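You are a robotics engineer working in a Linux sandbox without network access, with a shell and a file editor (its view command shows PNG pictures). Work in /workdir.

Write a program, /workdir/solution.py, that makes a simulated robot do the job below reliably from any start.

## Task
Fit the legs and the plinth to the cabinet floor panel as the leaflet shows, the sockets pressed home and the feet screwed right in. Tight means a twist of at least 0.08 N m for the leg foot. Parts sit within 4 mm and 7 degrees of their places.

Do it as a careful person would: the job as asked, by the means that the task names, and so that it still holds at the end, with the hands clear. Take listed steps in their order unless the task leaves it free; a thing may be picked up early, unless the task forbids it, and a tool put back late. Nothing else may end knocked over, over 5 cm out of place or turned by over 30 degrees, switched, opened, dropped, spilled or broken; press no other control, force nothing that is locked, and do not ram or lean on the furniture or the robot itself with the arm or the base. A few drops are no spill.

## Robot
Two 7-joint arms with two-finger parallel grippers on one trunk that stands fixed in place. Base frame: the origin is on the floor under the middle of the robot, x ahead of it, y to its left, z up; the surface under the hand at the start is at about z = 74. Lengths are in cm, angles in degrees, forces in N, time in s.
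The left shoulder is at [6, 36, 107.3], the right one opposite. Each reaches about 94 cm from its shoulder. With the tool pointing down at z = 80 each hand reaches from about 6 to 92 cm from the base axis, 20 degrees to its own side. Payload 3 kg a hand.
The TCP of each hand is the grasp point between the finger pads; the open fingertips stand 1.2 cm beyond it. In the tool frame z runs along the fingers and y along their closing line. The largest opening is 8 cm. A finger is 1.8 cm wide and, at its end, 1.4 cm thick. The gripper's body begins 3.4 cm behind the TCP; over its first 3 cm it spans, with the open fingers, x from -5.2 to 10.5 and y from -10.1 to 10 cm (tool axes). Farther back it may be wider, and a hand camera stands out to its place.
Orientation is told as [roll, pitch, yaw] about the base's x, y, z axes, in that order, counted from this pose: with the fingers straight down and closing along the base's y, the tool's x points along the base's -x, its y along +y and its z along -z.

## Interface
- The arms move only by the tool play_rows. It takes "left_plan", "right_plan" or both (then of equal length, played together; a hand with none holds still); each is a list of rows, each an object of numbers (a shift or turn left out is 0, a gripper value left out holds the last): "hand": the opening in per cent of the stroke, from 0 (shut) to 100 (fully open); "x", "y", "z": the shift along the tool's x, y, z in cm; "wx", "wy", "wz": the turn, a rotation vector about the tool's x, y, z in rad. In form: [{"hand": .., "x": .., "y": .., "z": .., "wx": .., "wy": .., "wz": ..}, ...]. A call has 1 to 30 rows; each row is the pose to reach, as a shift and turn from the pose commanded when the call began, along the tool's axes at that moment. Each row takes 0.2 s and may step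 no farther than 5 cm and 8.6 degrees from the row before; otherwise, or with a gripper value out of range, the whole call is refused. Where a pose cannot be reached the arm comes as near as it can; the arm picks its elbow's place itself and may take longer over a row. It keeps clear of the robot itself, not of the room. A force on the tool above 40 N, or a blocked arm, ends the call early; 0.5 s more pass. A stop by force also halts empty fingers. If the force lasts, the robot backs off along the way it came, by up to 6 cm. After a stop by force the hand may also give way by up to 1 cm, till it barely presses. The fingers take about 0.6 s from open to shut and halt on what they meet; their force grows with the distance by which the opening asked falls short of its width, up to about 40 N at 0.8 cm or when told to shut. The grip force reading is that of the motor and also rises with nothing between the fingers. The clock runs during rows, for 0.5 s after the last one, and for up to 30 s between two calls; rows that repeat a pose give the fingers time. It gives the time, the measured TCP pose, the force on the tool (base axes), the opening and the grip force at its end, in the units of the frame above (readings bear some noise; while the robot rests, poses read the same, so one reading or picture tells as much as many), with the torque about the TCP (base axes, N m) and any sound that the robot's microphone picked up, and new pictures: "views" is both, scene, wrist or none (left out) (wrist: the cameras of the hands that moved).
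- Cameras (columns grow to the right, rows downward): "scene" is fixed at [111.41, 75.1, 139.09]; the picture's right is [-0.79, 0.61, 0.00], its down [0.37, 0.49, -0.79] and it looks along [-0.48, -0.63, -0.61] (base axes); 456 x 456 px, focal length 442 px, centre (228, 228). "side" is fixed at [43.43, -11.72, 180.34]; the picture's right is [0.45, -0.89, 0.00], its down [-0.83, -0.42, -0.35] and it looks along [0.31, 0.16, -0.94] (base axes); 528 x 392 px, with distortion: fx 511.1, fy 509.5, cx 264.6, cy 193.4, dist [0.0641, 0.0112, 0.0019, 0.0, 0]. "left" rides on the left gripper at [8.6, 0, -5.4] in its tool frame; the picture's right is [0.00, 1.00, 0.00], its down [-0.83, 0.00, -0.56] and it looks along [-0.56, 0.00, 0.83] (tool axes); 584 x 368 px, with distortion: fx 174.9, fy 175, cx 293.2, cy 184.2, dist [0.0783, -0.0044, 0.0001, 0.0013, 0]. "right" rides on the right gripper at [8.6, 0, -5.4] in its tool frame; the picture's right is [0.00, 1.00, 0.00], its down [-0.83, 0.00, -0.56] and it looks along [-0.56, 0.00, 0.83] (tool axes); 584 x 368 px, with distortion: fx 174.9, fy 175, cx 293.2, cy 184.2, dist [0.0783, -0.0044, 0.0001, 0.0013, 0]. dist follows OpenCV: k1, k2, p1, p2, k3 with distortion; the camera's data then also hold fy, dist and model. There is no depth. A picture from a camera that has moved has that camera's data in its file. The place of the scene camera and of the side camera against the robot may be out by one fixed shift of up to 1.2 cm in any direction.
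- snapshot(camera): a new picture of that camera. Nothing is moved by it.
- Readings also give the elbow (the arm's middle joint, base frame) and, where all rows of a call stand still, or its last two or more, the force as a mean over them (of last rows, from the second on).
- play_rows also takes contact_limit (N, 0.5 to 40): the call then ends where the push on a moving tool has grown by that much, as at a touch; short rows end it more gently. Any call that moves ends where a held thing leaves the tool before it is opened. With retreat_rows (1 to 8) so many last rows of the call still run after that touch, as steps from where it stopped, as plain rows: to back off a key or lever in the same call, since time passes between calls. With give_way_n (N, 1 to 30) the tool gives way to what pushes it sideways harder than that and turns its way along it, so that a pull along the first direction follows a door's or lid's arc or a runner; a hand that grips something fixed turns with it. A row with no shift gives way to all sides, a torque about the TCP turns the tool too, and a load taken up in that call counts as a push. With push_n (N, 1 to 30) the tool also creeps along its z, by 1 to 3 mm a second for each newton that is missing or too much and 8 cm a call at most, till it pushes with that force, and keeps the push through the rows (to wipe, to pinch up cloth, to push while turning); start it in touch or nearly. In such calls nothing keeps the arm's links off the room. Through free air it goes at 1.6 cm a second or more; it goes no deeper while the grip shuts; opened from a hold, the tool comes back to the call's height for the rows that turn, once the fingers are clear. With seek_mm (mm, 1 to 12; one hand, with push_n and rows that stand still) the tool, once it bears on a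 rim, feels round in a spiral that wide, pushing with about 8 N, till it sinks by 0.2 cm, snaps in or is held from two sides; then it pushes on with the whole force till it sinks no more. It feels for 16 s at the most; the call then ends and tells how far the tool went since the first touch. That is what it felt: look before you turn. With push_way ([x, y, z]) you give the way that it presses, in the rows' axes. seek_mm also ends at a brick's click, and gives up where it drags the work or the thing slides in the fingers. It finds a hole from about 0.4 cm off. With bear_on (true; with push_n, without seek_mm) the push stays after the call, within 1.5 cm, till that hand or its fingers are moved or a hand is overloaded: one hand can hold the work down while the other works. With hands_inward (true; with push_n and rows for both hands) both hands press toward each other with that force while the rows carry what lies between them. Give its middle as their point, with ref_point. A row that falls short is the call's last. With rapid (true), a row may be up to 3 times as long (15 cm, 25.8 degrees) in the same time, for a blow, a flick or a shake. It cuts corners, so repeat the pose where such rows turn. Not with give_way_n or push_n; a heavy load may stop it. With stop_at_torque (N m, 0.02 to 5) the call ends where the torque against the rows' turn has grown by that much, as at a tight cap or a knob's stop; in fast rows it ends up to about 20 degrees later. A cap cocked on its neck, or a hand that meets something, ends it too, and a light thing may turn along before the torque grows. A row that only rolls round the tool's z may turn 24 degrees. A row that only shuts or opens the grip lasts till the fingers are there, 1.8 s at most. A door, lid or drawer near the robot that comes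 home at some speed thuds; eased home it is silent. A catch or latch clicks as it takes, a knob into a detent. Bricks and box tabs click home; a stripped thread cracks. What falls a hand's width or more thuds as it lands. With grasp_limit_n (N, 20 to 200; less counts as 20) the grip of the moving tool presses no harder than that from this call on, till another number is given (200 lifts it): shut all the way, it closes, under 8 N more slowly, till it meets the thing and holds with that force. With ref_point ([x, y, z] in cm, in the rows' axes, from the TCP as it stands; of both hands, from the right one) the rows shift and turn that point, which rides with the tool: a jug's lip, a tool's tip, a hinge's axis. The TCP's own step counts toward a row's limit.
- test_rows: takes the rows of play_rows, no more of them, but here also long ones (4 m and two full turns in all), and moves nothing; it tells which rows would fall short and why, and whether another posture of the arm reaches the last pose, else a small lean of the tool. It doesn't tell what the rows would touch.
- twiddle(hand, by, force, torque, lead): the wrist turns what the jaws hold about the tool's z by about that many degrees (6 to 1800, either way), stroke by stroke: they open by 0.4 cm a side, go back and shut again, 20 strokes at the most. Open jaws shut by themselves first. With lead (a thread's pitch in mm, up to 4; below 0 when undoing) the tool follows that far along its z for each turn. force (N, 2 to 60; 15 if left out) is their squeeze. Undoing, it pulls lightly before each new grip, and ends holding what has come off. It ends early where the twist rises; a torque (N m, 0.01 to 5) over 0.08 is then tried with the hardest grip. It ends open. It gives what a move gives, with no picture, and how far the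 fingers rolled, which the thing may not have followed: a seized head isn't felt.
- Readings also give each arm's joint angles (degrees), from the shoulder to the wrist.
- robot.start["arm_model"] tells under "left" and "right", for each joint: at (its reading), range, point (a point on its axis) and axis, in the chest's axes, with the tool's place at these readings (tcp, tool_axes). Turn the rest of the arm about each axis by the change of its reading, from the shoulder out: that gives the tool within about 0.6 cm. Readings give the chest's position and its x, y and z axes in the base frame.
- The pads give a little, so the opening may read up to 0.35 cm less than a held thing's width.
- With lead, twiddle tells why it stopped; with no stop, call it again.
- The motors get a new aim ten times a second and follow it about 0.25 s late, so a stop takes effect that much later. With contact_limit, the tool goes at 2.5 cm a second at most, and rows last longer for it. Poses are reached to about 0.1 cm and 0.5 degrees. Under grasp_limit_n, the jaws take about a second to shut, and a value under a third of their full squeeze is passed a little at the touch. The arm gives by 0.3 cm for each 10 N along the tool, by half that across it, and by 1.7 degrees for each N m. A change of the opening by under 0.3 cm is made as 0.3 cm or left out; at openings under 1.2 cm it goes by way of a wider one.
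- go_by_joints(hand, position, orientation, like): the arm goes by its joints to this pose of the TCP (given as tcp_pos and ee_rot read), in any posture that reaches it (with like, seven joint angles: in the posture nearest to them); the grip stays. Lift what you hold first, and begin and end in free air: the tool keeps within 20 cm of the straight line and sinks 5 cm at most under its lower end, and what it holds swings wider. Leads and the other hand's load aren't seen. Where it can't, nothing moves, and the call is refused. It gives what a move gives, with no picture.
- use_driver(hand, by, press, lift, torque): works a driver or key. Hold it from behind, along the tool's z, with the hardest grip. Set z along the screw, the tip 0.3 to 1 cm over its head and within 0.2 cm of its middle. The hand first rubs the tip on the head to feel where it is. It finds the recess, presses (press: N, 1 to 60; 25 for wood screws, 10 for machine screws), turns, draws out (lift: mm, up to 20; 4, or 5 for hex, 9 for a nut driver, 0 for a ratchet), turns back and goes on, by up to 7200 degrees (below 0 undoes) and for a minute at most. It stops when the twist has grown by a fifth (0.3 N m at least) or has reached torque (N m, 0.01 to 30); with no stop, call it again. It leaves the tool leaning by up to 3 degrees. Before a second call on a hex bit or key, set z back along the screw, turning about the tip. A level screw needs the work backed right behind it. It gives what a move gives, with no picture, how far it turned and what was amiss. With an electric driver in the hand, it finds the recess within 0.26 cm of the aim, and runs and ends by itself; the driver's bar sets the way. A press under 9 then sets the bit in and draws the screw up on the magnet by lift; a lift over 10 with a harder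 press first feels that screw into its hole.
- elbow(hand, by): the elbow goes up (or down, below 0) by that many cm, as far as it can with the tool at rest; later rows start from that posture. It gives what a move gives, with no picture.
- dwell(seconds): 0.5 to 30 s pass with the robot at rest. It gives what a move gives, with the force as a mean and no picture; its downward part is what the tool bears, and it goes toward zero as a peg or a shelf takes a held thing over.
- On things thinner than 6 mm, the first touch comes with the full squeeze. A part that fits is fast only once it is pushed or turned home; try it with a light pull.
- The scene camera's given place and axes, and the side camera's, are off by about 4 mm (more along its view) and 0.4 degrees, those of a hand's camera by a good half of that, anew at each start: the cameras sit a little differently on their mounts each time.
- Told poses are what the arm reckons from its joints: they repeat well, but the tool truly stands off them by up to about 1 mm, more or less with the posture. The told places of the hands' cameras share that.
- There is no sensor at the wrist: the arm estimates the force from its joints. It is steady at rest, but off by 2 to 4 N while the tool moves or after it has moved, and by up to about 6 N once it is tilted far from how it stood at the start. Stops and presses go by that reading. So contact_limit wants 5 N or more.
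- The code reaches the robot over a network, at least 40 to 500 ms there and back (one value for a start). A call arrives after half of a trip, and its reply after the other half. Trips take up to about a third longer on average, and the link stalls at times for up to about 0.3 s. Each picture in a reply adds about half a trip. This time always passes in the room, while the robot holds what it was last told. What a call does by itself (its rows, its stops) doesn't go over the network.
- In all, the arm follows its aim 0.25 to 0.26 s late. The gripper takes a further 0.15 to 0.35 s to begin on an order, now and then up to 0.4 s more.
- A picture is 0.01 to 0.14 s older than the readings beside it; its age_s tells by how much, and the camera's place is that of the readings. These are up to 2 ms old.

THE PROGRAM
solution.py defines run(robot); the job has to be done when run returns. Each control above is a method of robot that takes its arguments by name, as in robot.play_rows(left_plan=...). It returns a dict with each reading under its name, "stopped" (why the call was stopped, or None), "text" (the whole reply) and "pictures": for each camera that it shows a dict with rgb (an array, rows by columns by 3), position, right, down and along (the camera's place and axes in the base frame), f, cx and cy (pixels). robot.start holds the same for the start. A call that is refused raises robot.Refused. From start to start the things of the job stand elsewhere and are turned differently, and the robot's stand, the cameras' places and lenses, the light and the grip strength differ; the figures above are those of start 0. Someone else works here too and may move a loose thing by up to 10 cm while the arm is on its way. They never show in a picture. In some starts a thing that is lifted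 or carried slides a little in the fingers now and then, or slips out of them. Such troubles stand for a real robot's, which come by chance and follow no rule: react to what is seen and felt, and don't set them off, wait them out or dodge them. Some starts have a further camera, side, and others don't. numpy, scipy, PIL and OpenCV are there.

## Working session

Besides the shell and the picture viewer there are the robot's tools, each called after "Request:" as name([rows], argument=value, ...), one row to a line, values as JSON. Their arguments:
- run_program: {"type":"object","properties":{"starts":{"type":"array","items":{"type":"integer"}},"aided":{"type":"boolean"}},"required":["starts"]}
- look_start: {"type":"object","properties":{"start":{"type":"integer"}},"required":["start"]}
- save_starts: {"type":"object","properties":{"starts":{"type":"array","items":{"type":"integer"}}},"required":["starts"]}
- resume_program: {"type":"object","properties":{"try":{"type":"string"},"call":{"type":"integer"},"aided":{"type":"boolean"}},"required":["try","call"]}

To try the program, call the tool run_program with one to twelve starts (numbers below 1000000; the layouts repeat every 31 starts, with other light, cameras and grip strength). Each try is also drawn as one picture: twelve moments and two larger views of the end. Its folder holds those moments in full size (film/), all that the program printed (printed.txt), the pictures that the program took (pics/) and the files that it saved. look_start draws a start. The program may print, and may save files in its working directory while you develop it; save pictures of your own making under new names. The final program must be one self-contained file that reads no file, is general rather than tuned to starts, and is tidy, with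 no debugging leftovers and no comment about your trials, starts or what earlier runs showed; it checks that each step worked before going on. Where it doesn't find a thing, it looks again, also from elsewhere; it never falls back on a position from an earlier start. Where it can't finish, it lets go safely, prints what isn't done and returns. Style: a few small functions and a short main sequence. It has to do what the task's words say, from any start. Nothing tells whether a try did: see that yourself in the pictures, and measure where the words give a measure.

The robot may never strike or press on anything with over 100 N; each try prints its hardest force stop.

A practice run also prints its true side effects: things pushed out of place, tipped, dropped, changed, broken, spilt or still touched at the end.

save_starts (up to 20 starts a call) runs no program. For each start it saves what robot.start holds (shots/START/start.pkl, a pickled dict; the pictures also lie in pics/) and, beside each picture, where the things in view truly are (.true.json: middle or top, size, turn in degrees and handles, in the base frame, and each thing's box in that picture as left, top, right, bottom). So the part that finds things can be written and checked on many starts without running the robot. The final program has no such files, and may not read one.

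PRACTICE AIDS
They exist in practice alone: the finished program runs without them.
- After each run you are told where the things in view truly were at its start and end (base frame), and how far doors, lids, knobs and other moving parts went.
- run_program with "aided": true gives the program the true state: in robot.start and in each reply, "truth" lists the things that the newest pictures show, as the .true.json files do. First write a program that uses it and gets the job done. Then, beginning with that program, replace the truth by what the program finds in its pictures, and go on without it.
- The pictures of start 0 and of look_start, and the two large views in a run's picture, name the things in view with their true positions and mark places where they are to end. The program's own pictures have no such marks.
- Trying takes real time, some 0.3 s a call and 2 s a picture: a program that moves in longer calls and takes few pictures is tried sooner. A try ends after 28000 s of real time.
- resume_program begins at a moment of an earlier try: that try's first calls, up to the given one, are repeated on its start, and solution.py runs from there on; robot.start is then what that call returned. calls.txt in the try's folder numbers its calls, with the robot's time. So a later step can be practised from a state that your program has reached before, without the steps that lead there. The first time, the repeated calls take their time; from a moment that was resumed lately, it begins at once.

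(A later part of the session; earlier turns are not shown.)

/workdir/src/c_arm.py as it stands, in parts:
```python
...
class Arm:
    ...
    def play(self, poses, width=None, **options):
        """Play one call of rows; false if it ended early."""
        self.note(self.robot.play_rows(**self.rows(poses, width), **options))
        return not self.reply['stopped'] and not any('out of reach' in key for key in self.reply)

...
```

```bash
cd /workdir && ls runs/055_start608 && for s in 606 607 608 609 610 611; do echo "== $s"; grep -c . runs/055_start$s/calls.txt; grep -i twiddle runs/055_start$s/calls.txt | cut -c1-260 | tail -8; done; cat src/f_steps.py
```

```text
calls.txt
film
film.png
pics
printed.txt
solution.py
== 606
547
486 1020.1 s twiddle
487 1070.5 s twiddle
495 1145.2 s twiddle
496 1196.1 s twiddle
506 1279.2 s twiddle
507 1329.5 s twiddle
515 1406.5 s twiddle
516 1455.9 s twiddle
== 607
503
428 906.9 s twiddle
429 957.1 s twiddle
437 1031.4 s twiddle
438 1080.8 s twiddle
448 1167.7 s twiddle
449 1216.8 s twiddle
457 1292.1 s twiddle
458 1341.7 s twiddle
== 608
623
563 1115.9 s twiddle
564 1166.5 s twiddle
572 1242.0 s twiddle
573 1292.3 s twiddle
583 1376.1 s twiddle
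584 1426.4 s twiddle
592 1492.9 s twiddle
593 1551.3 s twiddle
== 609
521
460 845.0 s twiddle
461 893.2 s twiddle
469 966.9 s twiddle
470 1016.1 s twiddle
480 1096.4 s twiddle
481 1145.7 s twiddle
489 1219.4 s twiddle
490 1268.7 s twiddle
== 610
521
460 978.9 s twiddle
461 1027.5 s twiddle
469 1102.0 s twiddle
470 1151.6 s twiddle
480 1233.4 s twiddle
481 1283.2 s twiddle
489 1358.1 s twiddle
490 1406.4 s twiddle
== 611
526
464 908.6 s twiddle
465 959.0 s twiddle
473 1035.3 s twiddle
474 1085.8 s twiddle
484 1170.2 s twiddle
485 1219.9 s twiddle
496 1296.0 s twiddle
497 1353.7 s twiddle
# ---------------------------------------------------------------- taking and carrying

def approach(bench, arm, part, grasp, grip=None):
    """Bring the open hand over a part, looking at it on the way down, and go down to the grasp."""
    long = part.kind == 'plinth'  # only a picture from higher up shows both its ends
    height = max(20 if long else HOVER, SAFE_LEVEL + 2 - (bench.where(part) @ grasp)[2, 3])
    arm.widths = grip or KINDS[part.kind].grip
    bench.make_way(arm)
    views = [bench.look_across(arm, part.pose @ grasp)] if (part.kind, part.leg) == ('tube', None) else []
    bench.travel(arm, arm.leant(raised(bench.where(part) @ grasp, height)), width=arm.widths[1] + ROOM)
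    for _ in range(4):
        view = arm.look()
        if bench.sight(part, view, views) < 0.5 and height < HOVER + 2:
            break
        views, height = views + [view] * long, HOVER
        arm.must_go(raised(bench.where(part) @ grasp, HOVER), step=1.2)
    goal = bench.where(part) @ grasp
    arm.must_go(shifted(goal, 4 * unit(UP - goal[2, 1] * goal[:3, 1])), step=1.2)  # square to the closing line
    if arm.lower(goal) > 0.6:
        raise Upset(f'the hand met something on its way down to a {part.kind}')


def pick(bench, arm, part, grasp, grip=None):
    part.handled = True
    approach(bench, arm, part, grasp, grip)
    arm.grip(0)
    if not arm.holds():
        raise Upset(f'the jaws did not close on a {part.kind} as they should')
    part.pose, part.leg, part.done = bench.where(part), None, False
    miss = place(inv(arm.pose), (part.pose @ grasp)[:3, 3]) * (1, 0, 1)
    arm.load, arm.held = part, shifted(inv(grasp), miss)
    arm.must_go(raised(arm.pose, 3.2), step=0.8)


def check_plinth(arm, view):
    """See that the plinth has not slid down or tipped in the jaws; the camera looks along its top."""
    sags = 14.5 - place(inv(arm.pose @ arm.held), plinth_top(view))[:, 2]
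    arm.held = arm.held @ frame(-np.clip(sags.mean(), -0.5, 3) * UP)
    if sags.max() > 0.9:
        raise Upset('the plinth has slid in the jaws')


def check_load(bench, arm, view):
    """Measure how the part sits in the jaws, where it may have slid down or aside."""
    kind, before = arm.load.kind, arm.pose @ arm.held
    others = bench.things() + arm.fingers()

    def best(shape, starts, freedom, pivot, reaches=(0.4, 0.3, 0.2, 0.2)):
        def measure(at, reach):
            return [edges(view, shape, at, reach, others + [(kind, at)] * (shape != kind), rows=330)]
        return max((fit(measure, start, freedom, pivot, reaches, fewest=12) for start in starts),
                   key=lambda found: found[1] - 0.1 * norm((before - found[0])[:3, 3]))
    jaws = frame(arm.pose[:3, 3], heading(arm.pose @ frame(yaw=90)) - 90)
    play, slides = (0.06, 0.1, 0.15, 0.1, 0.7, 0.2), np.arange(0, 2.5, 0.3)
    pose, quality = best(kind, [raised(before, -slid) for slid in slides[::2]], play, jaws)
    if quality < 0.75 and kind == 'socket':  # held by the corners of its boss, it may have twisted
        other = best(kind, [pose @ frame(yaw=turn) for turn in range(-30, 31, 6)], (*play[:5], 5), jaws)
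        pose, quality = other if other[1] > quality + 0.08 else (pose, quality)
    if quality < 0.7 and kind != 'tube':
        starts = [shifted(before, aside * jaws[:3, 0] - slid * UP)
                  for aside in np.arange(-1, 1.1, 0.25) for slid in slides]
        other = best(kind, starts, (0.12, *play[1:]), jaws, (0.2, 0.15, 0.1, 0.1))
        pose, quality = other if other[1] > quality + 0.2 * (kind != 'clip') else (pose, quality)
    if kind == 'tube':
        pose = raised(pose, (before - pose)[2, 3])
        starts = [raised(pose, -slid) @ frame(yaw=turn) for slid in slides[::2] for turn in range(0, 60, 12)]
        end = best('spigot', starts, (0.1, 0.1, 0.3, 0, 0, 8), None)[0]
        pose = raised(pose, (end - pose)[2, 3]) @ frame(yaw=heading(end) - heading(pose))
    if quality > 0.5:
        arm.held = inv(arm.pose) @ pose
    return quality


def line_up(bench, arm, leg):
    """Carry the load over its leg and sight both. Gives the hand's pose with the load at height 0."""
    kind = arm.load.kind
    low = KINDS[kind].entry + KINDS[kind].hover
    height = max(low, SAFE_LEVEL + 1 - PANEL_TOP) if kind in ('tube', 'plinth') else low

    def origin():
        turn = seat_rater(bench, arm, kind, leg)(inv(arm.held))[1]
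        return bench.panel @ seat(kind, leg, 0) @ frame(yaw=turn) @ inv(arm.held)
    refound = False
    for _ in range(5):
        before, hover = bench.panel, raised(origin(), height)
        if kind == 'tube':  # so that the spigot does not show against the dark socket
            hover = shifted(hover, hover[:3, 0] * (-4, -4, 0))
        bench.travel(arm, arm.leant(hover))
        view, hiding = arm.look(), [(kind, arm.pose @ arm.held)]
        if not arm.holds():
            raise Upset(f'a {kind} has slipped out of the jaws')
        if kind == 'plinth':
            check_plinth(arm, view)
        elif height == low:
            check_load(bench, arm, view)
        if bench.follow_panel([view], hiding) < 0.5 and not refound:
            bench.refind_panel(arm)
            refound = True
        elif height == low and norm(bench.panel - before) < 1:
            return shifted(origin(), bench.tube_top_offset(view, leg, hiding) * (kind in ('clip', 'foot')))
        height = low
    raise Upset(f'a {kind} could not be lined up with its place')


def let_go(arm):
    """Open the jaws and draw the hand straight up."""
    arm.ease()
    arm.grip(min(arm.width + 1.4, 8))
    arm.load = None
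    arm.go(arm.leant(raised(arm.pose, 5)), step=1.2)


def put_back(bench, arm):
    """Set the load down where it was taken; a tube goes on a free spot, and the plinth beside its stand."""
    part = arm.load
    if part.kind == 'tube':
        cost, pose = landing(part, inv(arm.held), set_down_spots(bench, part), rater(bench, arm, arm.width, HOVER, []))
        part.pose = pose if cost < np.inf else part.pose
    spot = part.pose @ frame((-6 * (part.kind == 'plinth'), 0, 0)) @ inv(arm.held)
    bench.travel(arm, arm.leant(raised(spot, 6)))
    arm.lower(raised(spot, TABLE - TRAY_TOP))
    let_go(arm)


def slide_panel(bench, by):
    """Slide the panel along the table by one of its legs, unless the shift is small; true if it was done."""
    tops = [bench.fitted('foot', leg) or bench.fitted('tube', leg) or bench.fitted('socket', leg)
            for leg in (2, 3, 0, 1)]
    handle = next((top for top in tops if top and top.done), None)
    if norm(by) < 1.4 or not handle:
        return False
    arm, grasp = upright_grasp(bench, handle, [grasp for grasp, _ in grasps(handle.kind) if lean(grasp) < 1])
    approach(bench, arm, handle, grasp)
    arm.grip(0)
    arm.go(shifted(arm.pose, by), step=0.4)
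    bench.panel = shifted(bench.panel, by)
    let_go(arm)
    bench.refind_panel(arm)
    return True


def take_tube_away(bench, part):
    """Lift a bare tube off its leg if only that keeps the hands from a fallen part; true if it was done."""
    for leg in range(4):
        tube, bare = bench.fitted('tube', leg), not bench.fitted('clip', leg) and not bench.fitted('foot', leg)
        if tube and bare and turning_move(bench, part, tube):
            arm, grasp = upright_grasp(bench, tube, [grasp for grasp, _ in grasps('tube')])
            pick(bench, arm, tube, grasp)
            put_back(bench, arm)
            return True
    return False


def turn_over(bench, kind):
    """Make room round a part that no hand can fit as it lies, or set it down more upright on a free spot."""
    for part in sorted(bench.loose(kind), key=lambda part: part.pose[2, 2]):
        if slide_panel(bench, room_needed(bench, part)):
            return
        move = turning_move(bench, part) or take_tube_away(bench, part) and turning_move(bench, part)
        if move:
            arm, grasp, grip, pose = move
            pick(bench, arm, part, grasp, grip)
            part.pose = pose
            put_back(bench, arm)
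            return
    raise Upset(f'no {kind} was found that a hand can bring to its place')


# ---------------------------------------------------------------- fitting

def sink(arm, origin, height):
    """Go straight down till the load is at a height or bears; gives the height reached."""
    arm.lower(raised(arm.pose, height - arm.over(origin)))
    return arm.over(origin)


def feel_way(arm, origin):
    """Feel round for the opening with the load on its rim; gives the height reached."""
    arm.press(8, seek_mm=6)
    return arm.over(origin)


def seat_socket(arm, origin):
    """Press till the pegs snap in. Once they are in the holes, the socket must not be lifted."""
    if sink(arm, origin, 0.7) > 1.8:
        return False
    arm.sounds = ''
    for _ in range(4):
        arm.press(30, give_way_n=3)
        entered = arm.over(origin) < 0.6
        if entered and 'snap' not in arm.sounds:
            arm.go(raised(arm.pose, -0.3), raised(arm.pose, -0.3))
        arm.ease()
        if 'snap' in arm.sounds:
            return True
        if entered:
            arm.grip(arm.width + 1)
            arm.go(raised(arm.pose, 0.2))
            arm.grip(0)
        else:
            feel_way(arm, origin)
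    if arm.over(origin) < 0.8:
        let_go(arm)
        raise Stuck('a socket does not snap home')
    return False


def seat_tube(arm, origin):
    """Lower the tube; while it bears on the socket, turn it to and fro till the spigot drops in."""
    for sweep in (9, -18, 40, -40, -22):
        if sink(arm, origin, 0.2) < 1.4:
            break
        angles = np.linspace(0, sweep, int(abs(sweep) / 1.5) + 1)
        arm.press(6, [arm.turned(angle) for angle in angles], stop_at_torque=0.15)
        if arm.reply['stopped']:
            arm.go(arm.turned(-2 * np.sign(sweep)))
    arm.press(12)
    return arm.over(origin) < 1.2


def seat_clip(arm, origin):
    """Take the ring down the tube as far as the hand can follow; it slides the rest by itself.

    Once the ring is over the tube it must not be lifted, or it may take the tube along.
    """
    if sink(arm, origin, 10.5) > 11.4:
        feel_way(arm, origin)
        arm.ease()
    if arm.over(origin) > 11.6:
        return False
    if sink(arm, origin, KINDS['clip'].release) > 9:
        arm.press(10, [arm.pose] * 5, give_way_n=3)
    return True


def seat_foot(arm, origin):
    """Press the stud into the mouth of the thread, which also rights a foot that hangs askew."""
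    sink(arm, origin, 11.1)
    arm.press(16, give_way_n=2)
    if arm.over(origin) > 11.7:
        feel_way(arm, origin)
        arm.press(16, give_way_n=2)
    if arm.over(origin) <= 11.7:
        return True
    arm.ease()
    arm.go(arm.turned(10))  # if the thread has caught after all, the foot would lift the tube
    return False


def seat_plinth(arm, origin):
    """Slide the channels down over the clips' tabs till the plinth stands on the panel.

    What is met above the channels' mouths is not felt round on, for that would turn the clips.
    """
    if 0.7 < sink(arm, origin, -0.7) < 2.7:
        feel_way(arm, origin)
        sink(arm, origin, -0.7)
    return arm.over(origin) < 0.7


SEATERS = {'socket': seat_socket, 'tube': seat_tube, 'clip': seat_clip, 'foot': seat_foot, 'plinth': seat_plinth}


def put_on(bench, arm, leg):
    """Fit the load to a leg, let go and see that it sits there."""
    part, spec = arm.load, KINDS[arm.load.kind]
    for _ in range(3):
        origin = line_up(bench, arm, leg)
        arm.must_go(arm.leant(raised(origin, spec.entry + 3)), step=1.2)
        arm.lower(raised(origin, spec.entry + 0.6))
        if SEATERS[part.kind](arm, origin):
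            part.leg, part.pose = leg, seat(part.kind, leg, spec.release if part.kind == 'foot' else spec.home)
            let_go(arm)
            if not bench.inspect(arm, part):
                raise Upset(f'a {part.kind} does not sit in its place')
            part.handled, part.done = False, part.kind not in FINISHERS
            return
        arm.ease()
        arm.must_go(arm.leant(raised(origin, spec.entry + 3)), step=0.8)
    raise Upset(f'a {part.kind} did not go into its place')


def fit_parts(bench, kind):
    while bench.vacant(kind):
        slide_panel(bench, pull_needed(bench))
        move = next_move(bench, kind)
        if move.cost == np.inf:
            turn_over(bench, kind)
            raise Upset(f'a {kind} lay badly')
        pick(bench, move.arm, move.part, move.grasp)
        put_on(bench, move.arm, move.leg)


def square_clip(bench, clip):
    """Push a clip's tab round with the fingertips till it points to the green edge."""
    for _ in range(10):
        turn = bench.clip_turn(clip)
        clip.done = abs(turn) < 5
        if clip.done:
            return
        if move := poking_move(bench, clip, -np.clip(turn, -25, 25)):
            arm, (start, *arc) = move
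            bench.make_way(arm)
            bench.travel(arm, arm.leant(raised(start, 3)), width=0)
            if arm.lower(start) > 0.3:
                raise Upset('the hand met something on its way down to a clip')
            arm.must_go(*arc, step=0.3)
            arm.must_go(*arc[::-1], start, arm.leant(raised(start, 3)), step=1.2)
        elif not slide_panel(bench, free_shift(bench, (-2.5, 0, 0))):
            return


def screw_in(bench, foot):
    """Turn a foot in till it is tight, and see that it has gone right down."""
    slide_panel(bench, pull_needed(bench))
    arm, grasp = upright_grasp(bench, foot, [tool(2.9 * UP, yaw) for yaw in range(0, 360, 15)])
    approach(bench, arm, foot, grasp)
    tight = any(arm.screw() for _ in range(6))
    let_go(arm)
    if not tight:
        raise Upset('a foot does not come tight')
    before, foot.pose = foot.pose, seat('foot', foot.leg, KINDS['foot'].home)
    foot.done = bench.inspect(arm, foot)
    if not foot.done:
        foot.pose = before
        raise Upset('a foot is tight but not right down')


def centre_plinth(bench, plinth):
    """Shift the plinth along, its clips swinging with it, till its ends are flush with the panel's sides."""
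    arm, grasp = upright_grasp(bench, plinth, [grasp for grasp, _ in grasps('plinth')])
    for _ in range(5):
        offset = bench.plinth_offset(arm, plinth)
        plinth.done = abs(offset) < 0.16
        if plinth.done:
            return
        approach(bench, arm, plinth, grasp)
        arm.grip(0)
        arm.go(shifted(arm.pose, -offset * bench.panel[:3, 1]), step=0.1)
        let_go(arm)
    raise Stuck('the plinth does not come to the middle')


FINISHERS = {'clip': square_clip, 'foot': screw_in, 'plinth': centre_plinth}


# ---------------------------------------------------------------- the job

PATIENCE = 8  # how often one stage of the work may go wrong


def assemble(bench):
    """Go through the leaflet, from wherever the work stands."""
    bench.take_stock()
    for kind, spec in KINDS.items():
        fit_parts(bench, kind)
        for part in (bench.fitted(kind, leg) for leg in spec.legs):
            if kind in FINISHERS and not part.done:
                FINISHERS[kind](bench, part)


def clear_hands(bench):
    """Set down what a hand still holds, and park both hands."""
    for arm in sorted(bench.arms, key=lambda arm: -norm(arm.pose - arm.rest)):
        with contextlib.suppress(Upset, arm.robot.Refused):
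            if arm.load and arm.holds():
                arm.ease()
                put_back(bench, arm)
        with contextlib.suppress(Upset, arm.robot.Refused):
            if arm.load or arm.pose[2, 3] < SAFE_LEVEL + 2:
                let_go(arm)
            bench.park(arm)


def run(robot):
    bench, troubles = Bench(robot), Counter()
    while max(troubles.values(), default=0) < PATIENCE:
        try:
            assemble(bench)
            break
        except Stuck as trouble:
            print(f'Stopping: {trouble}.')
            break
        except (Upset, ValueError, robot.Refused) as trouble:
            print(f'Trouble: {trouble}.')
            troubles[bench.undone()] += 1
            for arm in bench.arms:
                arm.mishaps.append(arm.goal)
        finally:
            clear_hands(bench)
    print(f'Not done: {bench.undone()}.' if bench.undone() else 'The legs and the plinth are fitted.')
```

View /workdir/runs/055_start608/film.png

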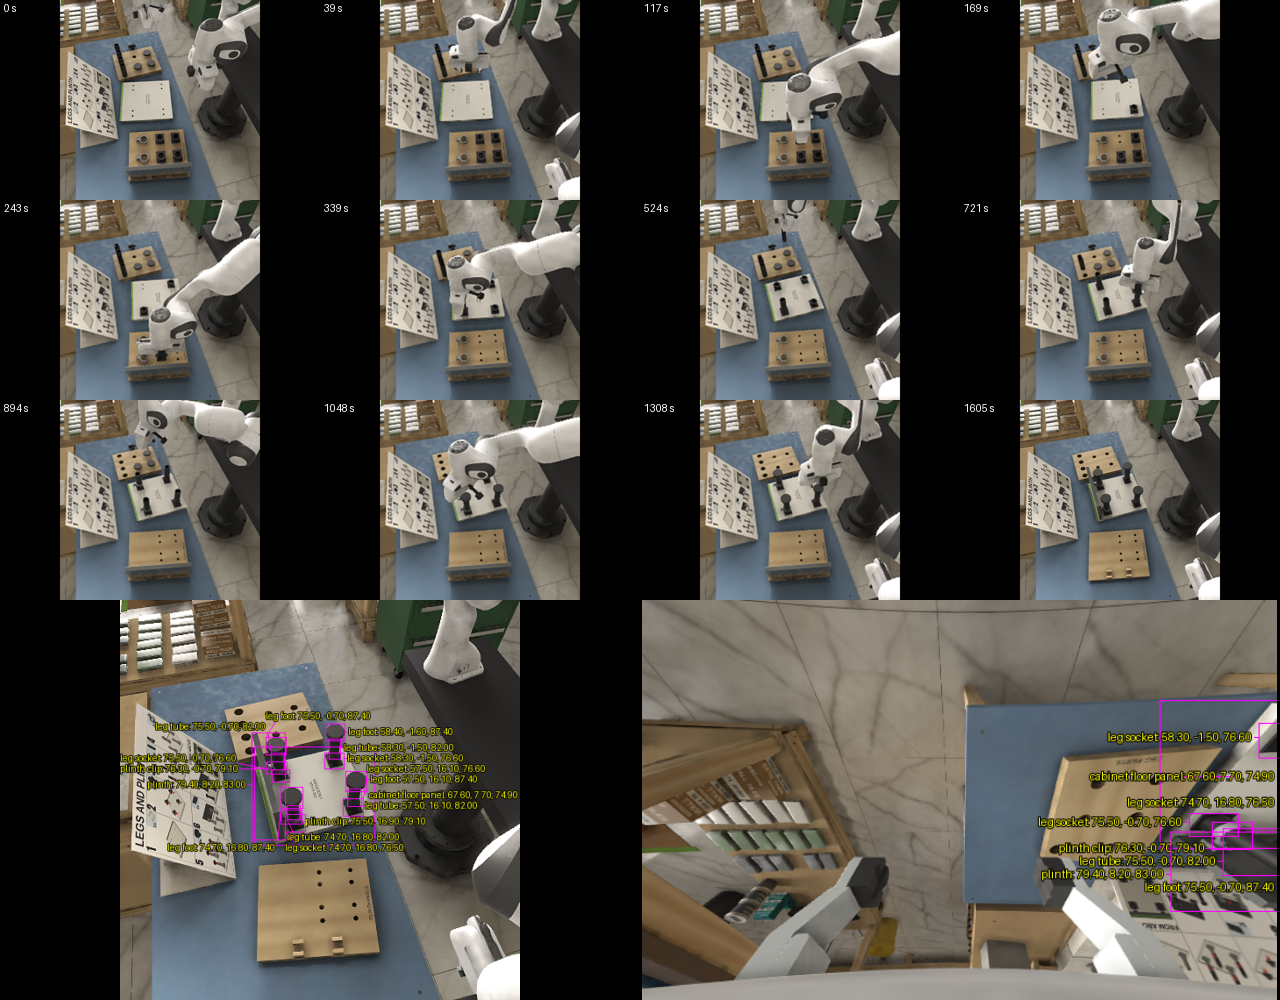

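```bash
cd /workdir && awk '$2>330 && $2<560' runs/055_start608/calls.txt | awk '{printf "%s:%s:%s ", $1,$2,$4} END{print ""}' | sed 's/play_rows/p/g' | fold -w 200; ls runs/055_start608/pics | grep png | tr '\n' ' ' | fold -w 200; echo; cat src/c_arm.py
```

```text
175:331.4:p 176:331.6:snapshot 177:333.5:p 178:335.6:p 179:337.3:p 180:338.6:p 181:341.1:p 182:342.8:p 183:345.5:p 184:346.4:p 185:347.4:p 186:348.7:p 187:350.4:p 188:350.6:snapshot 189:354.7:p 190:35
5.7:go_by_joints 191:358.8:p 192:359.0:snapshot 193:362.9:p 194:363.1:snapshot 195:364.7:p 196:364.9:snapshot 197:366.2:p 198:368.9:p 199:370.6:p 200:372.4:p 201:375.1:p 202:375.3:snapshot 203:377.0:p
 204:377.2:snapshot 205:379.7:p 206:381.1:p 207:382.4:p 208:383.7:p 209:386.2:p 210:387.6:p 211:390.6:p 212:391.6:p 213:392.9:p 214:394.3:p 215:395.2:p 216:396.5:p 217:399.4:p 218:400.3:p 219:402.3:p 
220:403.6:p 221:405.1:p 222:406.0:p 223:408.8:p 224:409.7:p 225:411.0:p 226:412.6:p 227:412.8:snapshot 228:415.3:p 229:415.5:snapshot 230:418.9:p 231:419.1:snapshot 232:422.4:p 233:422.6:snapshot 234:
425.7:p 235:427.3:p 236:428.7:p 237:430.0:p 238:432.6:p 239:434.0:p 240:435.5:p 241:439.2:p 242:440.6:p 243:445.7:p 244:446.6:p 245:448.0:p 246:454.8:p 247:455.7:p 248:457.0:p 249:460.8:p 250:463.5:p 
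251:464.4:p 252:465.3:p 253:467.0:p 254:468.6:p 255:468.8:snapshot 256:470.7:p 257:470.9:snapshot 258:475.4:p 259:477.5:p 260:478.8:p 261:480.2:p 262:482.4:p 263:483.3:p 264:484.7:p 265:488.0:p 266:48
8.9:p 267:490.3:p 268:496.4:p 269:497.7:p 270:500.8:p 271:501.7:p 272:503.0:p 273:506.8:p 274:509.6:p 275:510.5:p 276:511.4:p 277:512.7:p 278:516.4:p 279:517.5:p 280:521.1:p 281:522.4:p 282:523.9:p 28
3:525.6:p 284:527.1:p 285:528.9:p 286:531.0:p 287:532.1:go_by_joints 288:535.8:p 289:536.0:snapshot 290:539.4:p 291:539.6:snapshot 292:543.5:p 293:543.7:snapshot 294:548.9:p 295:552.4:p 296:552.6:snap
shot 297:555.2:p 298:555.5:snapshot 299:558.1:p 300:558.3:snapshot 
000_left.png 000_right.png 000_scene.png 000_side.png 005_left.png 007_left.png 010_left.png 012_left.png 015_left.png 022_right.png 024_right.png 027_right.png 029_right.png 036_left.png 038_left.png
 041_left.png 043_left.png 050_right.png 052_right.png 055_right.png 057_right.png 065_left.png 067_left.png 074_left.png 085_left.png 087_left.png 090_left.png 099_left.png 102_left.png 104_left.png 
106_left.png 113_left.png 123_left.png 126_left.png 128_left.png 135_left.png 145_left.png 147_left.png 149_left.png 157_left.png 167_left.png 172_right.png 174_right.png 176_right.png 183_right.png 1
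85_right.png 194_right.png 198_left.png 205_left.png 207_left.png 220_left.png 225_right.png 227_right.png 229_right.png 235_right.png 237_right.png 262_right.png 264_right.png 266_right.png 269_right
.png 292_right.png 295_right.png 329_left.png 331_left.png 333_left.png 337_left.png 339_left.png 341_left.png 343_left.png 345_left.png 350_right.png 352_right.png 355_right.png 357_right.png 361_rig
ht.png 363_right.png 366_right.png 368_right.png 370_right.png 372_right.png 381_right.png 383_right.png 385_right.png 387_right.png 389_right.png 395_right.png 397_right.png 408_right.png 410_right.p
ng 412_right.png 414_right.png 420_right.png 422_right.png 436_right.png 438_right.png 440_right.png 442_right.png 448_right.png 450_right.png 459_right.png 464_left.png 466_left.png 472_left.png 480_
left.png 483_left.png 485_left.png 491_left.png 498_left.png 503_right.png 505_right.png 507_right.png 509_right.png 515_left.png 517_left.png 519_left.png 521_left.png 524_left.png 526_left.png 532_l
eft.png 541_left.png 545_right.png 547_right.png 554_right.png 563_right.png 566_right.png 568_right.png 574_right.png 583_right.png 588_right.png 590_right.png 597_right.png 608_right.png 612_left.pn
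g 621_left.png 623_left.png 632_left.png 636_right.png 645_right.png 647_right.png 655_right.png 659_left.png 661_left.png 668_left.png 670_left.png 676_left.png 678_left.png 680_left.png 
# ---------------------------------------------------------------- moving

class Upset(Exception):
    """A step did not go as it should."""


class Stuck(Exception):
    """A step cannot be done, and trying again will not help."""


class Arm:
    """One arm, moved to poses of the base frame."""
    STRETCH, HAND_LENGTH, WRIST_OFFSET, STIFFNESS = 71.9, 20.7, 8.8, 24
    JOINT = np.array([(x, y, np.hypot(x, y) ** 2 / 15 - 7.5) for x in range(-6, 7, 3) for y in range(-6, 7, 3)])

    def __init__(self, robot, name):
        self.robot, self.name = robot, name
        self.side = 1 if name == 'left' else -1
        self.shoulder = np.add(robot.start['chest position'], robot.start['arm_model'][name]['point'][0])
        self.rest = tool((56, 8 + 61 * self.side, 104))
        self.camera = Camera()
        self.load, self.held = None, None  # the part in the jaws, and its pose in the tool's frame
        self.widths = (0, 0)  # between which the jaws stand while they hold it
        self.sounds = ''
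        self.goal, self.mishaps = self.rest, []  # where the hand was last sent, and where steps went wrong
        self.note(robot.start)

    def note(self, reply):
        """Take in the readings of a reply."""
        self.reply = reply
        self.pose = frame(reply[f'{self.name}_tcp_pos'])
        self.pose[:3, :3] = Rotation.from_euler('xyz', reply[f'{self.name}_ee_rot'], degrees=True).as_matrix()
        self.pose = self.pose @ FINGERS_DOWN
        self.width = reply[f'{self.name}_gripper_width']
        self.force = np.array(reply[f'{self.name}_ft_force'])
        self.wound = abs(reply[f'{self.name}_joint angles'][2]) > 75  # the elbow has drifted far aside
        self.sounds += str(reply.get('heard', ''))

    def bearing(self, at):
        return np.degrees(np.arctan2(*(at - self.shoulder)[1::-1]))

    def wrist(self, pose):
        """The middle of the wrist joint, which stands off the tool's axis toward the shoulder."""
        behind, along = place(pose, -self.HAND_LENGTH * UP), pose[:3, 2]
        back = self.shoulder - behind
        return behind + self.WRIST_OFFSET * unit(back - back @ along * along)

    def slack(self, pose):
        """How much farther the arm could stretch at this pose."""
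        return self.STRETCH - norm(self.wrist(pose) - self.shoulder)

    def bulk(self, pose, points):
        """Where points that ride with the tool are at a pose, and points under the wrist joint and its fork."""
        wrist = self.wrist(pose)
        fork = wrist + 9.5 * unit(np.cross(pose[:3, 2], wrist - pose[:3, 3]))
        return np.vstack([place(pose, points), wrist + self.JOINT, fork + 0.7 * self.JOINT])

    def leant(self, pose):
        """The pose, with the wrist leant back toward the shoulder if it is out of reach."""
        back = np.radians(2) * unit(np.cross(UP, self.shoulder - pose[:3, 3]))
        for _ in range(15):
            if self.slack(pose) < 0.3:
                pose = nudged(pose, np.r_[0, 0, 0, back], pose[:3, 3])
        return pose

    def split(self, pose):
        """A pose as place, lean (a rotation vector) and the wrist's roll from its mid-range."""
        swing = unit(np.cross(-UP, pose[:3, 2])) * np.degrees(np.arccos(np.clip(-pose[2, 2], -1, 1)))
        level = Rotation.from_rotvec(-swing, degrees=True).as_matrix() @ (pose @ FINGERS_DOWN)[:3, :3]
        return np.r_[pose[:3, 3], swing[:2], wrap(heading(level) - self.bearing(pose[:3, 3]) + 45 * self.side)]

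    def join(self, six):
        pose = tool(six[:3], six[5] + self.bearing(six[:3]) - 45 * self.side)
        return nudged(pose, np.radians([0, 0, 0, six[3], six[4], 0]), six[:3])

    def way(self, start, goals, step=4.5):
        """Poses from the start through the goals, in steps short enough for a row."""
        poses = []
        for a, b in itertools.pairwise(map(self.split, [start, *goals])):
            count, excess = norm((b - a)[:3]) / step, np.inf
            while excess > 1:
                stretch = [self.join(six) for six in np.linspace(a, b, int(count) + 2)]
                excess = max(angle_between(*pair) for pair in itertools.pairwise(stretch)) / 7.5
                count = (int(count) + 1) * excess
            poses += stretch[1:]
        return poses

    def rows(self, poses, width=None):
        rows = []
        for pose in poses:
            change = inv(self.pose) @ pose
            numbers = np.r_[change[:3, 3], Rotation.from_matrix(change[:3, :3]).as_rotvec()]
            rows.append(dict(zip(('x', 'y', 'z', 'wx', 'wy', 'wz'), numbers.tolist())))
            if width is not None:
                rows[-1]['hand'] = min(100.0, width / 0.08)
        return {f'{self.name}_plan': rows}

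    def play(self, poses, width=None, **options):
        """Play one call of rows; false if it ended early."""
        self.note(self.robot.play_rows(**self.rows(poses, width), **options))
        return not self.reply['stopped'] and not any('out of reach' in key for key in self.reply)

    def go(self, *goals, step=4.5, **options):
        poses, self.goal = self.way(self.pose, goals, step), goals[-1]
        return all(self.play(poses[i:i + 20], **options) for i in range(0, len(poses), 20))

    def must_go(self, *goals, **options):
        if not self.go(*goals, **options):
            why = str(self.reply['stopped'] or 'out of reach').split(';')[0]
            raise Upset(f'the {self.name} hand did not get there: {why}')

    def unwind(self):
        """At the resting place, bring the elbow back over the line from shoulder to hand."""
        self.note(self.robot.go_by_joints(hand=self.name, position=self.rest[:3, 3].tolist(), orientation=[0, 0, 0],
                                          like=[-25, 10, 0, 120, 0, 55, -25]))

    def over(self, pose):
        return self.pose[2, 3] - pose[2, 3]

    def turned(self, angle):
        """The hand's pose with its load turned about the upright."""
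        return nudged(self.pose, np.radians([0, 0, 0, 0, 0, angle]), (self.pose @ self.held)[:3, 3])

    def lower(self, goal):
        """Go down slowly till something is touched twice at one height; gives how far short that is."""
        for _ in range(6):
            before = self.pose
            if self.go(goal, step=0.4, contact_limit=8) or self.over(before) > -0.12:
                break
        return self.over(goal)

    def press(self, force, poses=(), **options):
        """Bear straight down with a force, standing still or while going through the poses."""
        self.play(poses or [self.pose] * 10, push_n=force, push_way=(-self.pose[2, :3]).tolist(), **options)

    def ease(self):
        """Take the push off the tool."""
        for _ in range(2):
            if self.force[2] > 4:
                self.go(raised(self.pose, self.force[2] / self.STIFFNESS))

    def holds(self):
        return self.widths[0] < self.width < self.widths[1]

    def grip(self, width):
        self.play([self.pose] * 2, width)

    def screw(self):
        """Turn a foot in by some strokes; true once it is tight."""
        self.note(self.robot.twiddle(hand=self.name, by=900, force=15, lead=4, torque=0.2))
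        return 'torque asked' in str(self.reply['stopped'])

    def look(self):
        return View(self.robot.snapshot(camera=self.name)['pictures'][self.name], self.camera)

    def fingers(self):
        return [('finger', self.pose @ frame(yaw=yaw) @ frame((0, self.width / 2, 0))) for yaw in (0, 180)]


def hand_points(opening):
    """Points on the fingers, the gripper's body, its camera and the wrist, in the tool's frame."""
    fingers = [(x, side * (opening / 2 + out * (1.4 + 0.33 * (1.2 - z))), z) for x in (-0.9, 0, 0.9)
               for side in (1, -1) for out in (0, 0.5, 1) for z in (1.2, 0, -1.2, -2.4)]
    body = [(side * x, y, z) for x, z in ((0.7, -3.4), (2.2, -3.4), (2.7, -6.5), (3.2, -10))
            for side in (1, -1) for y in np.linspace(-10.3, 10.3, 15)]
    profile = [(-5.2, -8.5), (-5.2, -4), (-3.7, -4), (4, -7), (5.5, -6.3),
               (7, -4.8), (8.9, -3.5), (10.5, -5.6), (9, -7.5)]
    camera = [(x, y, z) for x, z in profile for y in (-1.8, 0, 1.8)]
    wrist = [(r * np.cos(a) - off, r * np.sin(a) + off, z) for a in np.arange(0, 6.2, 0.3)
             for r, off, z in ((4.8, 0, -10.5), (4, 3.4, -11.5), (7, 0, -17), (7, 0, -22), (7, 0, -26))]
    return np.array(fingers + body + camera + wrist)
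```

```bash
cd /workdir && cat vm.py | head -30; cat devlog.py; python3 -c "
from PIL import Image
ns=[225,227,229,235,237,262,264,266,269,292,295,350]
ims=[Image.open(f'runs/055_start608/pics/{n:03d}_right.png') for n in ns]
W,H=ims[0].size
S=Image.new('RGB',(W*3,H*4))
for i,im in enumerate(ims): S.paste(im,((i%3)*W,(i//3)*H))
S.save('o608.png')"
```

```text
import sys,pickle,cv2,numpy as np
def rd(f):
    d=pickle.load(open(f,'rb')); p=d['pic']
    if p['rgb'].ndim<3: p['rgb']=cv2.imdecode(p['rgb'],1)
    return d
def sheet(ims,cols,out,scale=1):
    h=max(i.shape[0] for i in ims); w=max(i.shape[1] for i in ims); rows=-(-len(ims)//cols)
    S=np.zeros((rows*h,cols*w,3),'u1')
    for k,i in enumerate(ims):
        if i.ndim==2: i=np.dstack([i]*3)
        S[k//cols*h:k//cols*h+i.shape[0],k%cols*w:k%cols*w+i.shape[1]]=i[...,::-1]
    cv2.imwrite(out,cv2.resize(S,None,fx=scale,fy=scale,interpolation=cv2.INTER_CUBIC if scale>1 else cv2.INTER_AREA))
if __name__=='__main__':
    sheet([rd(f)['pic']['rgb'] for f in sys.argv[4:]],int(sys.argv[3]),sys.argv[1],float(sys.argv[2]))


# ---- development only: keep every picture with the truth, log the steps
import pickle as _pickle, sys as _sys, traceback as _tb
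np.set_printoptions(precision=2,suppress=True,linewidth=200)
_LOG=[]; _F=open('log.txt','w'); _T=open('truth.txt','w'); _S={'truth':[],'t':0,'n':0}
_KIND={'leg socket':'socket','leg tube':'tube','plinth clip':'clip','leg foot':'foot','plinth':'plinth','cabinet floor panel':'panel'}
_MID={'socket':(0,0,.75),'tube':(0,0,5.8),'clip':(.86,0,.7),'foot':(0,0,1.75),'plinth':(-.45,0,7.25),'panel':(0,0,-.9)}
def _log(*a): print(f"{_S['t']:.0f}s #{_S['n']}",*a,file=_F,flush=True)
def _truth(r):
    t=r.get('truth'); t=(t['things'] if isinstance(t,dict) else t)
    if t:
        _S['truth']=t; print(_S['n'],_S['t'],[(_KIND.get(x['name']),x['centre'],x['yaw'],x['tilt']) for x in t],file=_T,flush=True)
def _err(kind,pose):
    c=place(pose,np.array(_MID[kind],float)); T=[t for t in _S['truth'] if _KIND.get(t['name'])==kind]
    if not T: return ''
    t=min(T,key=lambda t:norm(t['centre']-c)); per={'socket':180,'tube':60,'foot':1e-9}.get(kind,360)
    return f"err{c-t['centre']} yaw{wrap(heading(pose)-t['yaw']-90,per):.1f} lean{lean(pose):.1f}/{t['tilt']}"
class _Spy:
    def __init__(s,r): s._r=r; s.start=r.start; s.Refused=r.Refused
    def __getattr__(s,name):
        def call(**k):
            r=getattr(s._r,name)(**k); _S['n']+=1; _S['t']=r.get('time_s',_S['t']); _truth(r)
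            extra={a:b for a,b in r.items() if 'joints allow' not in a and 'stops so' not in a and not a.startswith(('left_','right_','chest','time_s','text','pictures','stopped','truth','taken','every row'))}
            if r['stopped'] or extra or 'push_n' in k or _sys._getframe(2).f_code.co_name=='grip':
                h=k.get('hand') or ('left' if 'left_plan' in k else 'right')
                _log('   ',_sys._getframe(2).f_code.co_name.replace('<genexpr>','go'),{a:b for a,b in k.items() if a not in('left_plan','right_plan','push_way','hand')},r.get(h+'_tcp_pos'),'F',r.get(h+'_ft_force'),'w',r.get(h+'_gripper_width'),(r['stopped'] or '').replace('the force on the tool changed by as much as was asked','dF').replace('stopped in ','').replace('the force on the tool','F')[:42],str(extra)[:420] if extra else '')
            return r
        return call
def _look(self):
    r=self.robot.snapshot(camera=self.name); p=dict(r['pictures'][self.name]); v=View(p,self.camera)
    p['rgb']=cv2.imencode('.png',p['rgb'])[1]
    tag=_sys._getframe(1).f_code.co_name.strip('<>'); _LOG.append(0); b=_S.get('bench')
    _pickle.dump(dict(tag=tag,hand=self.name,pic=p,pose=self.pose,width=self.width,truth=r.get('truth'),mount=self.camera.mount,white=self.camera.white,time=_S['t'],
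        load=self.load and self.load.kind,held=self.held,panel=b.panel,parts=[(q.kind,q.pose,q.leg,q is self.load) for q in b.parts]),open(f'v{len(_LOG):03d}_{tag}.pkl','wb'))
    return v
Arm.look=_look
def _wrap(owner,name,after):
    f=getattr(owner,name) if owner else globals()[name]
    def g(*a,**k):
        try: r=f(*a,**k)
        except Upset as e:
            if not hasattr(e,'told'): e.told=1; _log('UPSET',e,' <- '.join(f.name for f in _tb.extract_tb(e.__traceback__)[::-1] if f.name!='g'))
            raise
        m=after(r,*a)
        if m: _log(name,m)
        return r
    setattr(owner,name,g) if owner else globals().__setitem__(name,g)
def _near(arm): return ' '.join(f"{_KIND.get(t['name'])}{np.array(t['centre'])}y{t['yaw']:.0f}t{t['tilt']}" for t in _S['truth'] if _KIND.get(t['name']) and norm((t['centre']-arm.pose[:3,3])[:2])<3.5)
_wrap(Bench,'__init__',lambda r,b,*a:_S.update(bench=b))
_wrap(Bench,'find_panel',lambda r,b,*a:_err('panel',b.panel))
_wrap(Bench,'refind_panel',lambda r,b,*a:_err('panel',b.panel))
_wrap(Bench,'follow_panel',lambda r,b,*a:f'v{len(_LOG)} q{r:.2f} '+_err('panel',b.panel))
_wrap(Bench,'search',lambda r,b,*a:f'v{len(_LOG)} missing {b.missing()} '+' '.join(f'{p.kind}{middle(p.kind,p.pose).round(1)}'+(f'L{np.degrees(np.arccos(p.pose[2,2])):.0f}' if p.pose[2,2]<.996 else '') for p in b.parts if p.leg is None))
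_wrap(Bench,'sight',lambda r,b,part,*a:f'v{len(_LOG)} moved {r:.2f} '+_err(part.kind,b.where(part)))
_wrap(Bench,'sits',lambda r,b,part,*a:(part.leg is not None or r<.7) and f'v{len(_LOG)} {part.kind} {part.leg} q{r:.2f} '+_err(part.kind,b.where(part)))
_wrap(Bench,'inspect',lambda r,b,arm,part:f'{r} {part.kind} {part.leg} '+_near(arm))
_wrap(None,'next_move',lambda r,b,*a:'none' if r.cost==np.inf else f'{r.part.kind} {b.where(r.part)[:3,3]} -> leg {r.leg} {r.arm.name} tilt {lean(r.grasp):.0f} cost {r.cost:.1f}')
_wrap(None,'turning_move',lambda r,b,p,*a:'none' if not r else f'{r[0].name} pick lean {lean(p.pose@r[1]):.0f} grip {r[2][1]} to {r[3][:3,3]} over {lean(r[3]):.0f} lean {lean(r[3]@r[1]):.0f}'+' WITHOUT'*len(a))
_wrap(None,'slide_panel',lambda r,b,by:r and f'{np.array(by)}')
_wrap(None,'check_load',lambda r,b,arm,*a:f'v{len(_LOG)} {arm.load.kind} q{r:.2f} w{arm.width} '+_err(arm.load.kind,arm.pose@arm.held))
_wrap(None,'check_plinth',lambda r,arm,*a:f'v{len(_LOG)} w{arm.width} '+_err('plinth',arm.pose@arm.held))
def _toff():
    T=_S['truth']; P=[t for t in T if _KIND.get(t['name'])=='panel']; L=[t for t in T if t['name']=='plinth']; S=[t['centre'] for t in T if _KIND.get(t['name']) in('socket','tube','foot') and P and t['centre'][0]>P[0]['centre'][0]]
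    if not(P and L): return ''
    w=frame(yaw=P[0]['yaw']+90)[:3,1]
    return f"true {w@(np.array(L[0]['centre'])-P[0]['centre']):.2f} by legs({len(S)}) {w@(np.array(L[0]['centre'])-np.mean(S,0)):.2f} clips {[t['yaw']-P[0]['yaw'] for t in T if _KIND.get(t['name'])=='clip']}"
_wrap(Bench,'plinth_offset',lambda r,*a:f'v{len(_LOG)} {r:.2f} '+_toff())
_wrap(Bench,'clip_turn',lambda r,b,c:f'v{len(_LOG)} leg {c.leg} {r:.1f} '+_err('clip',b.where(c)))
_wrap(None,'poking_move',lambda r,b,c,t:'none' if not r else f'{r[0].name} {t:.1f} lean {lean(r[1][0]):.0f} slack {r[0].slack(r[1][0]):.1f} roll {r[0].split(r[1][0])[5]:.0f} at {r[1][0][:3,3]}')
_wrap(None,'sink',lambda r,arm,o,*a:f'h{r:.2f} off{(arm.pose-o)[:2,3]}')
_sf=SEATERS['foot']
def _seat_foot(arm,o):
    r=_sf(arm,o); _log('seat_foot',r,f'h{arm.over(o):.2f}',_near(arm)); return r
SEATERS['foot']=_seat_foot
_wrap(None,'feel_way',lambda r,*a:f'h{r:.2f}')
_wrap(Bench,'travel',lambda r,b,arm,g,*a:(_S.get('joints') or g is arm.rest) and f"{arm.name} {g[:3,3]} {arm.reply[arm.name+'_joint angles']}")
_wrap(None,'assemble',lambda r,*a:'done')
_wrap(None,'put_back',lambda r,b,arm:_near(arm))
_skip=set(); _fit_parts=fit_parts
class _End(Stuck): pass
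def fit_parts(bench,kind):
    if kind in _skip: raise _End('test over')
    _fit_parts(bench,kind)
_run=run
def run(robot):
    try: _run(_Spy(robot))
    except Exception as e: _log('CRASH',repr(e),' <- '.join(f'{f.name}:{f.lineno}' for f in _tb.extract_tb(e.__traceback__)[::-1] if f.name!='g')); print('CRASH',repr(e)[:200])
    _F.close()
```

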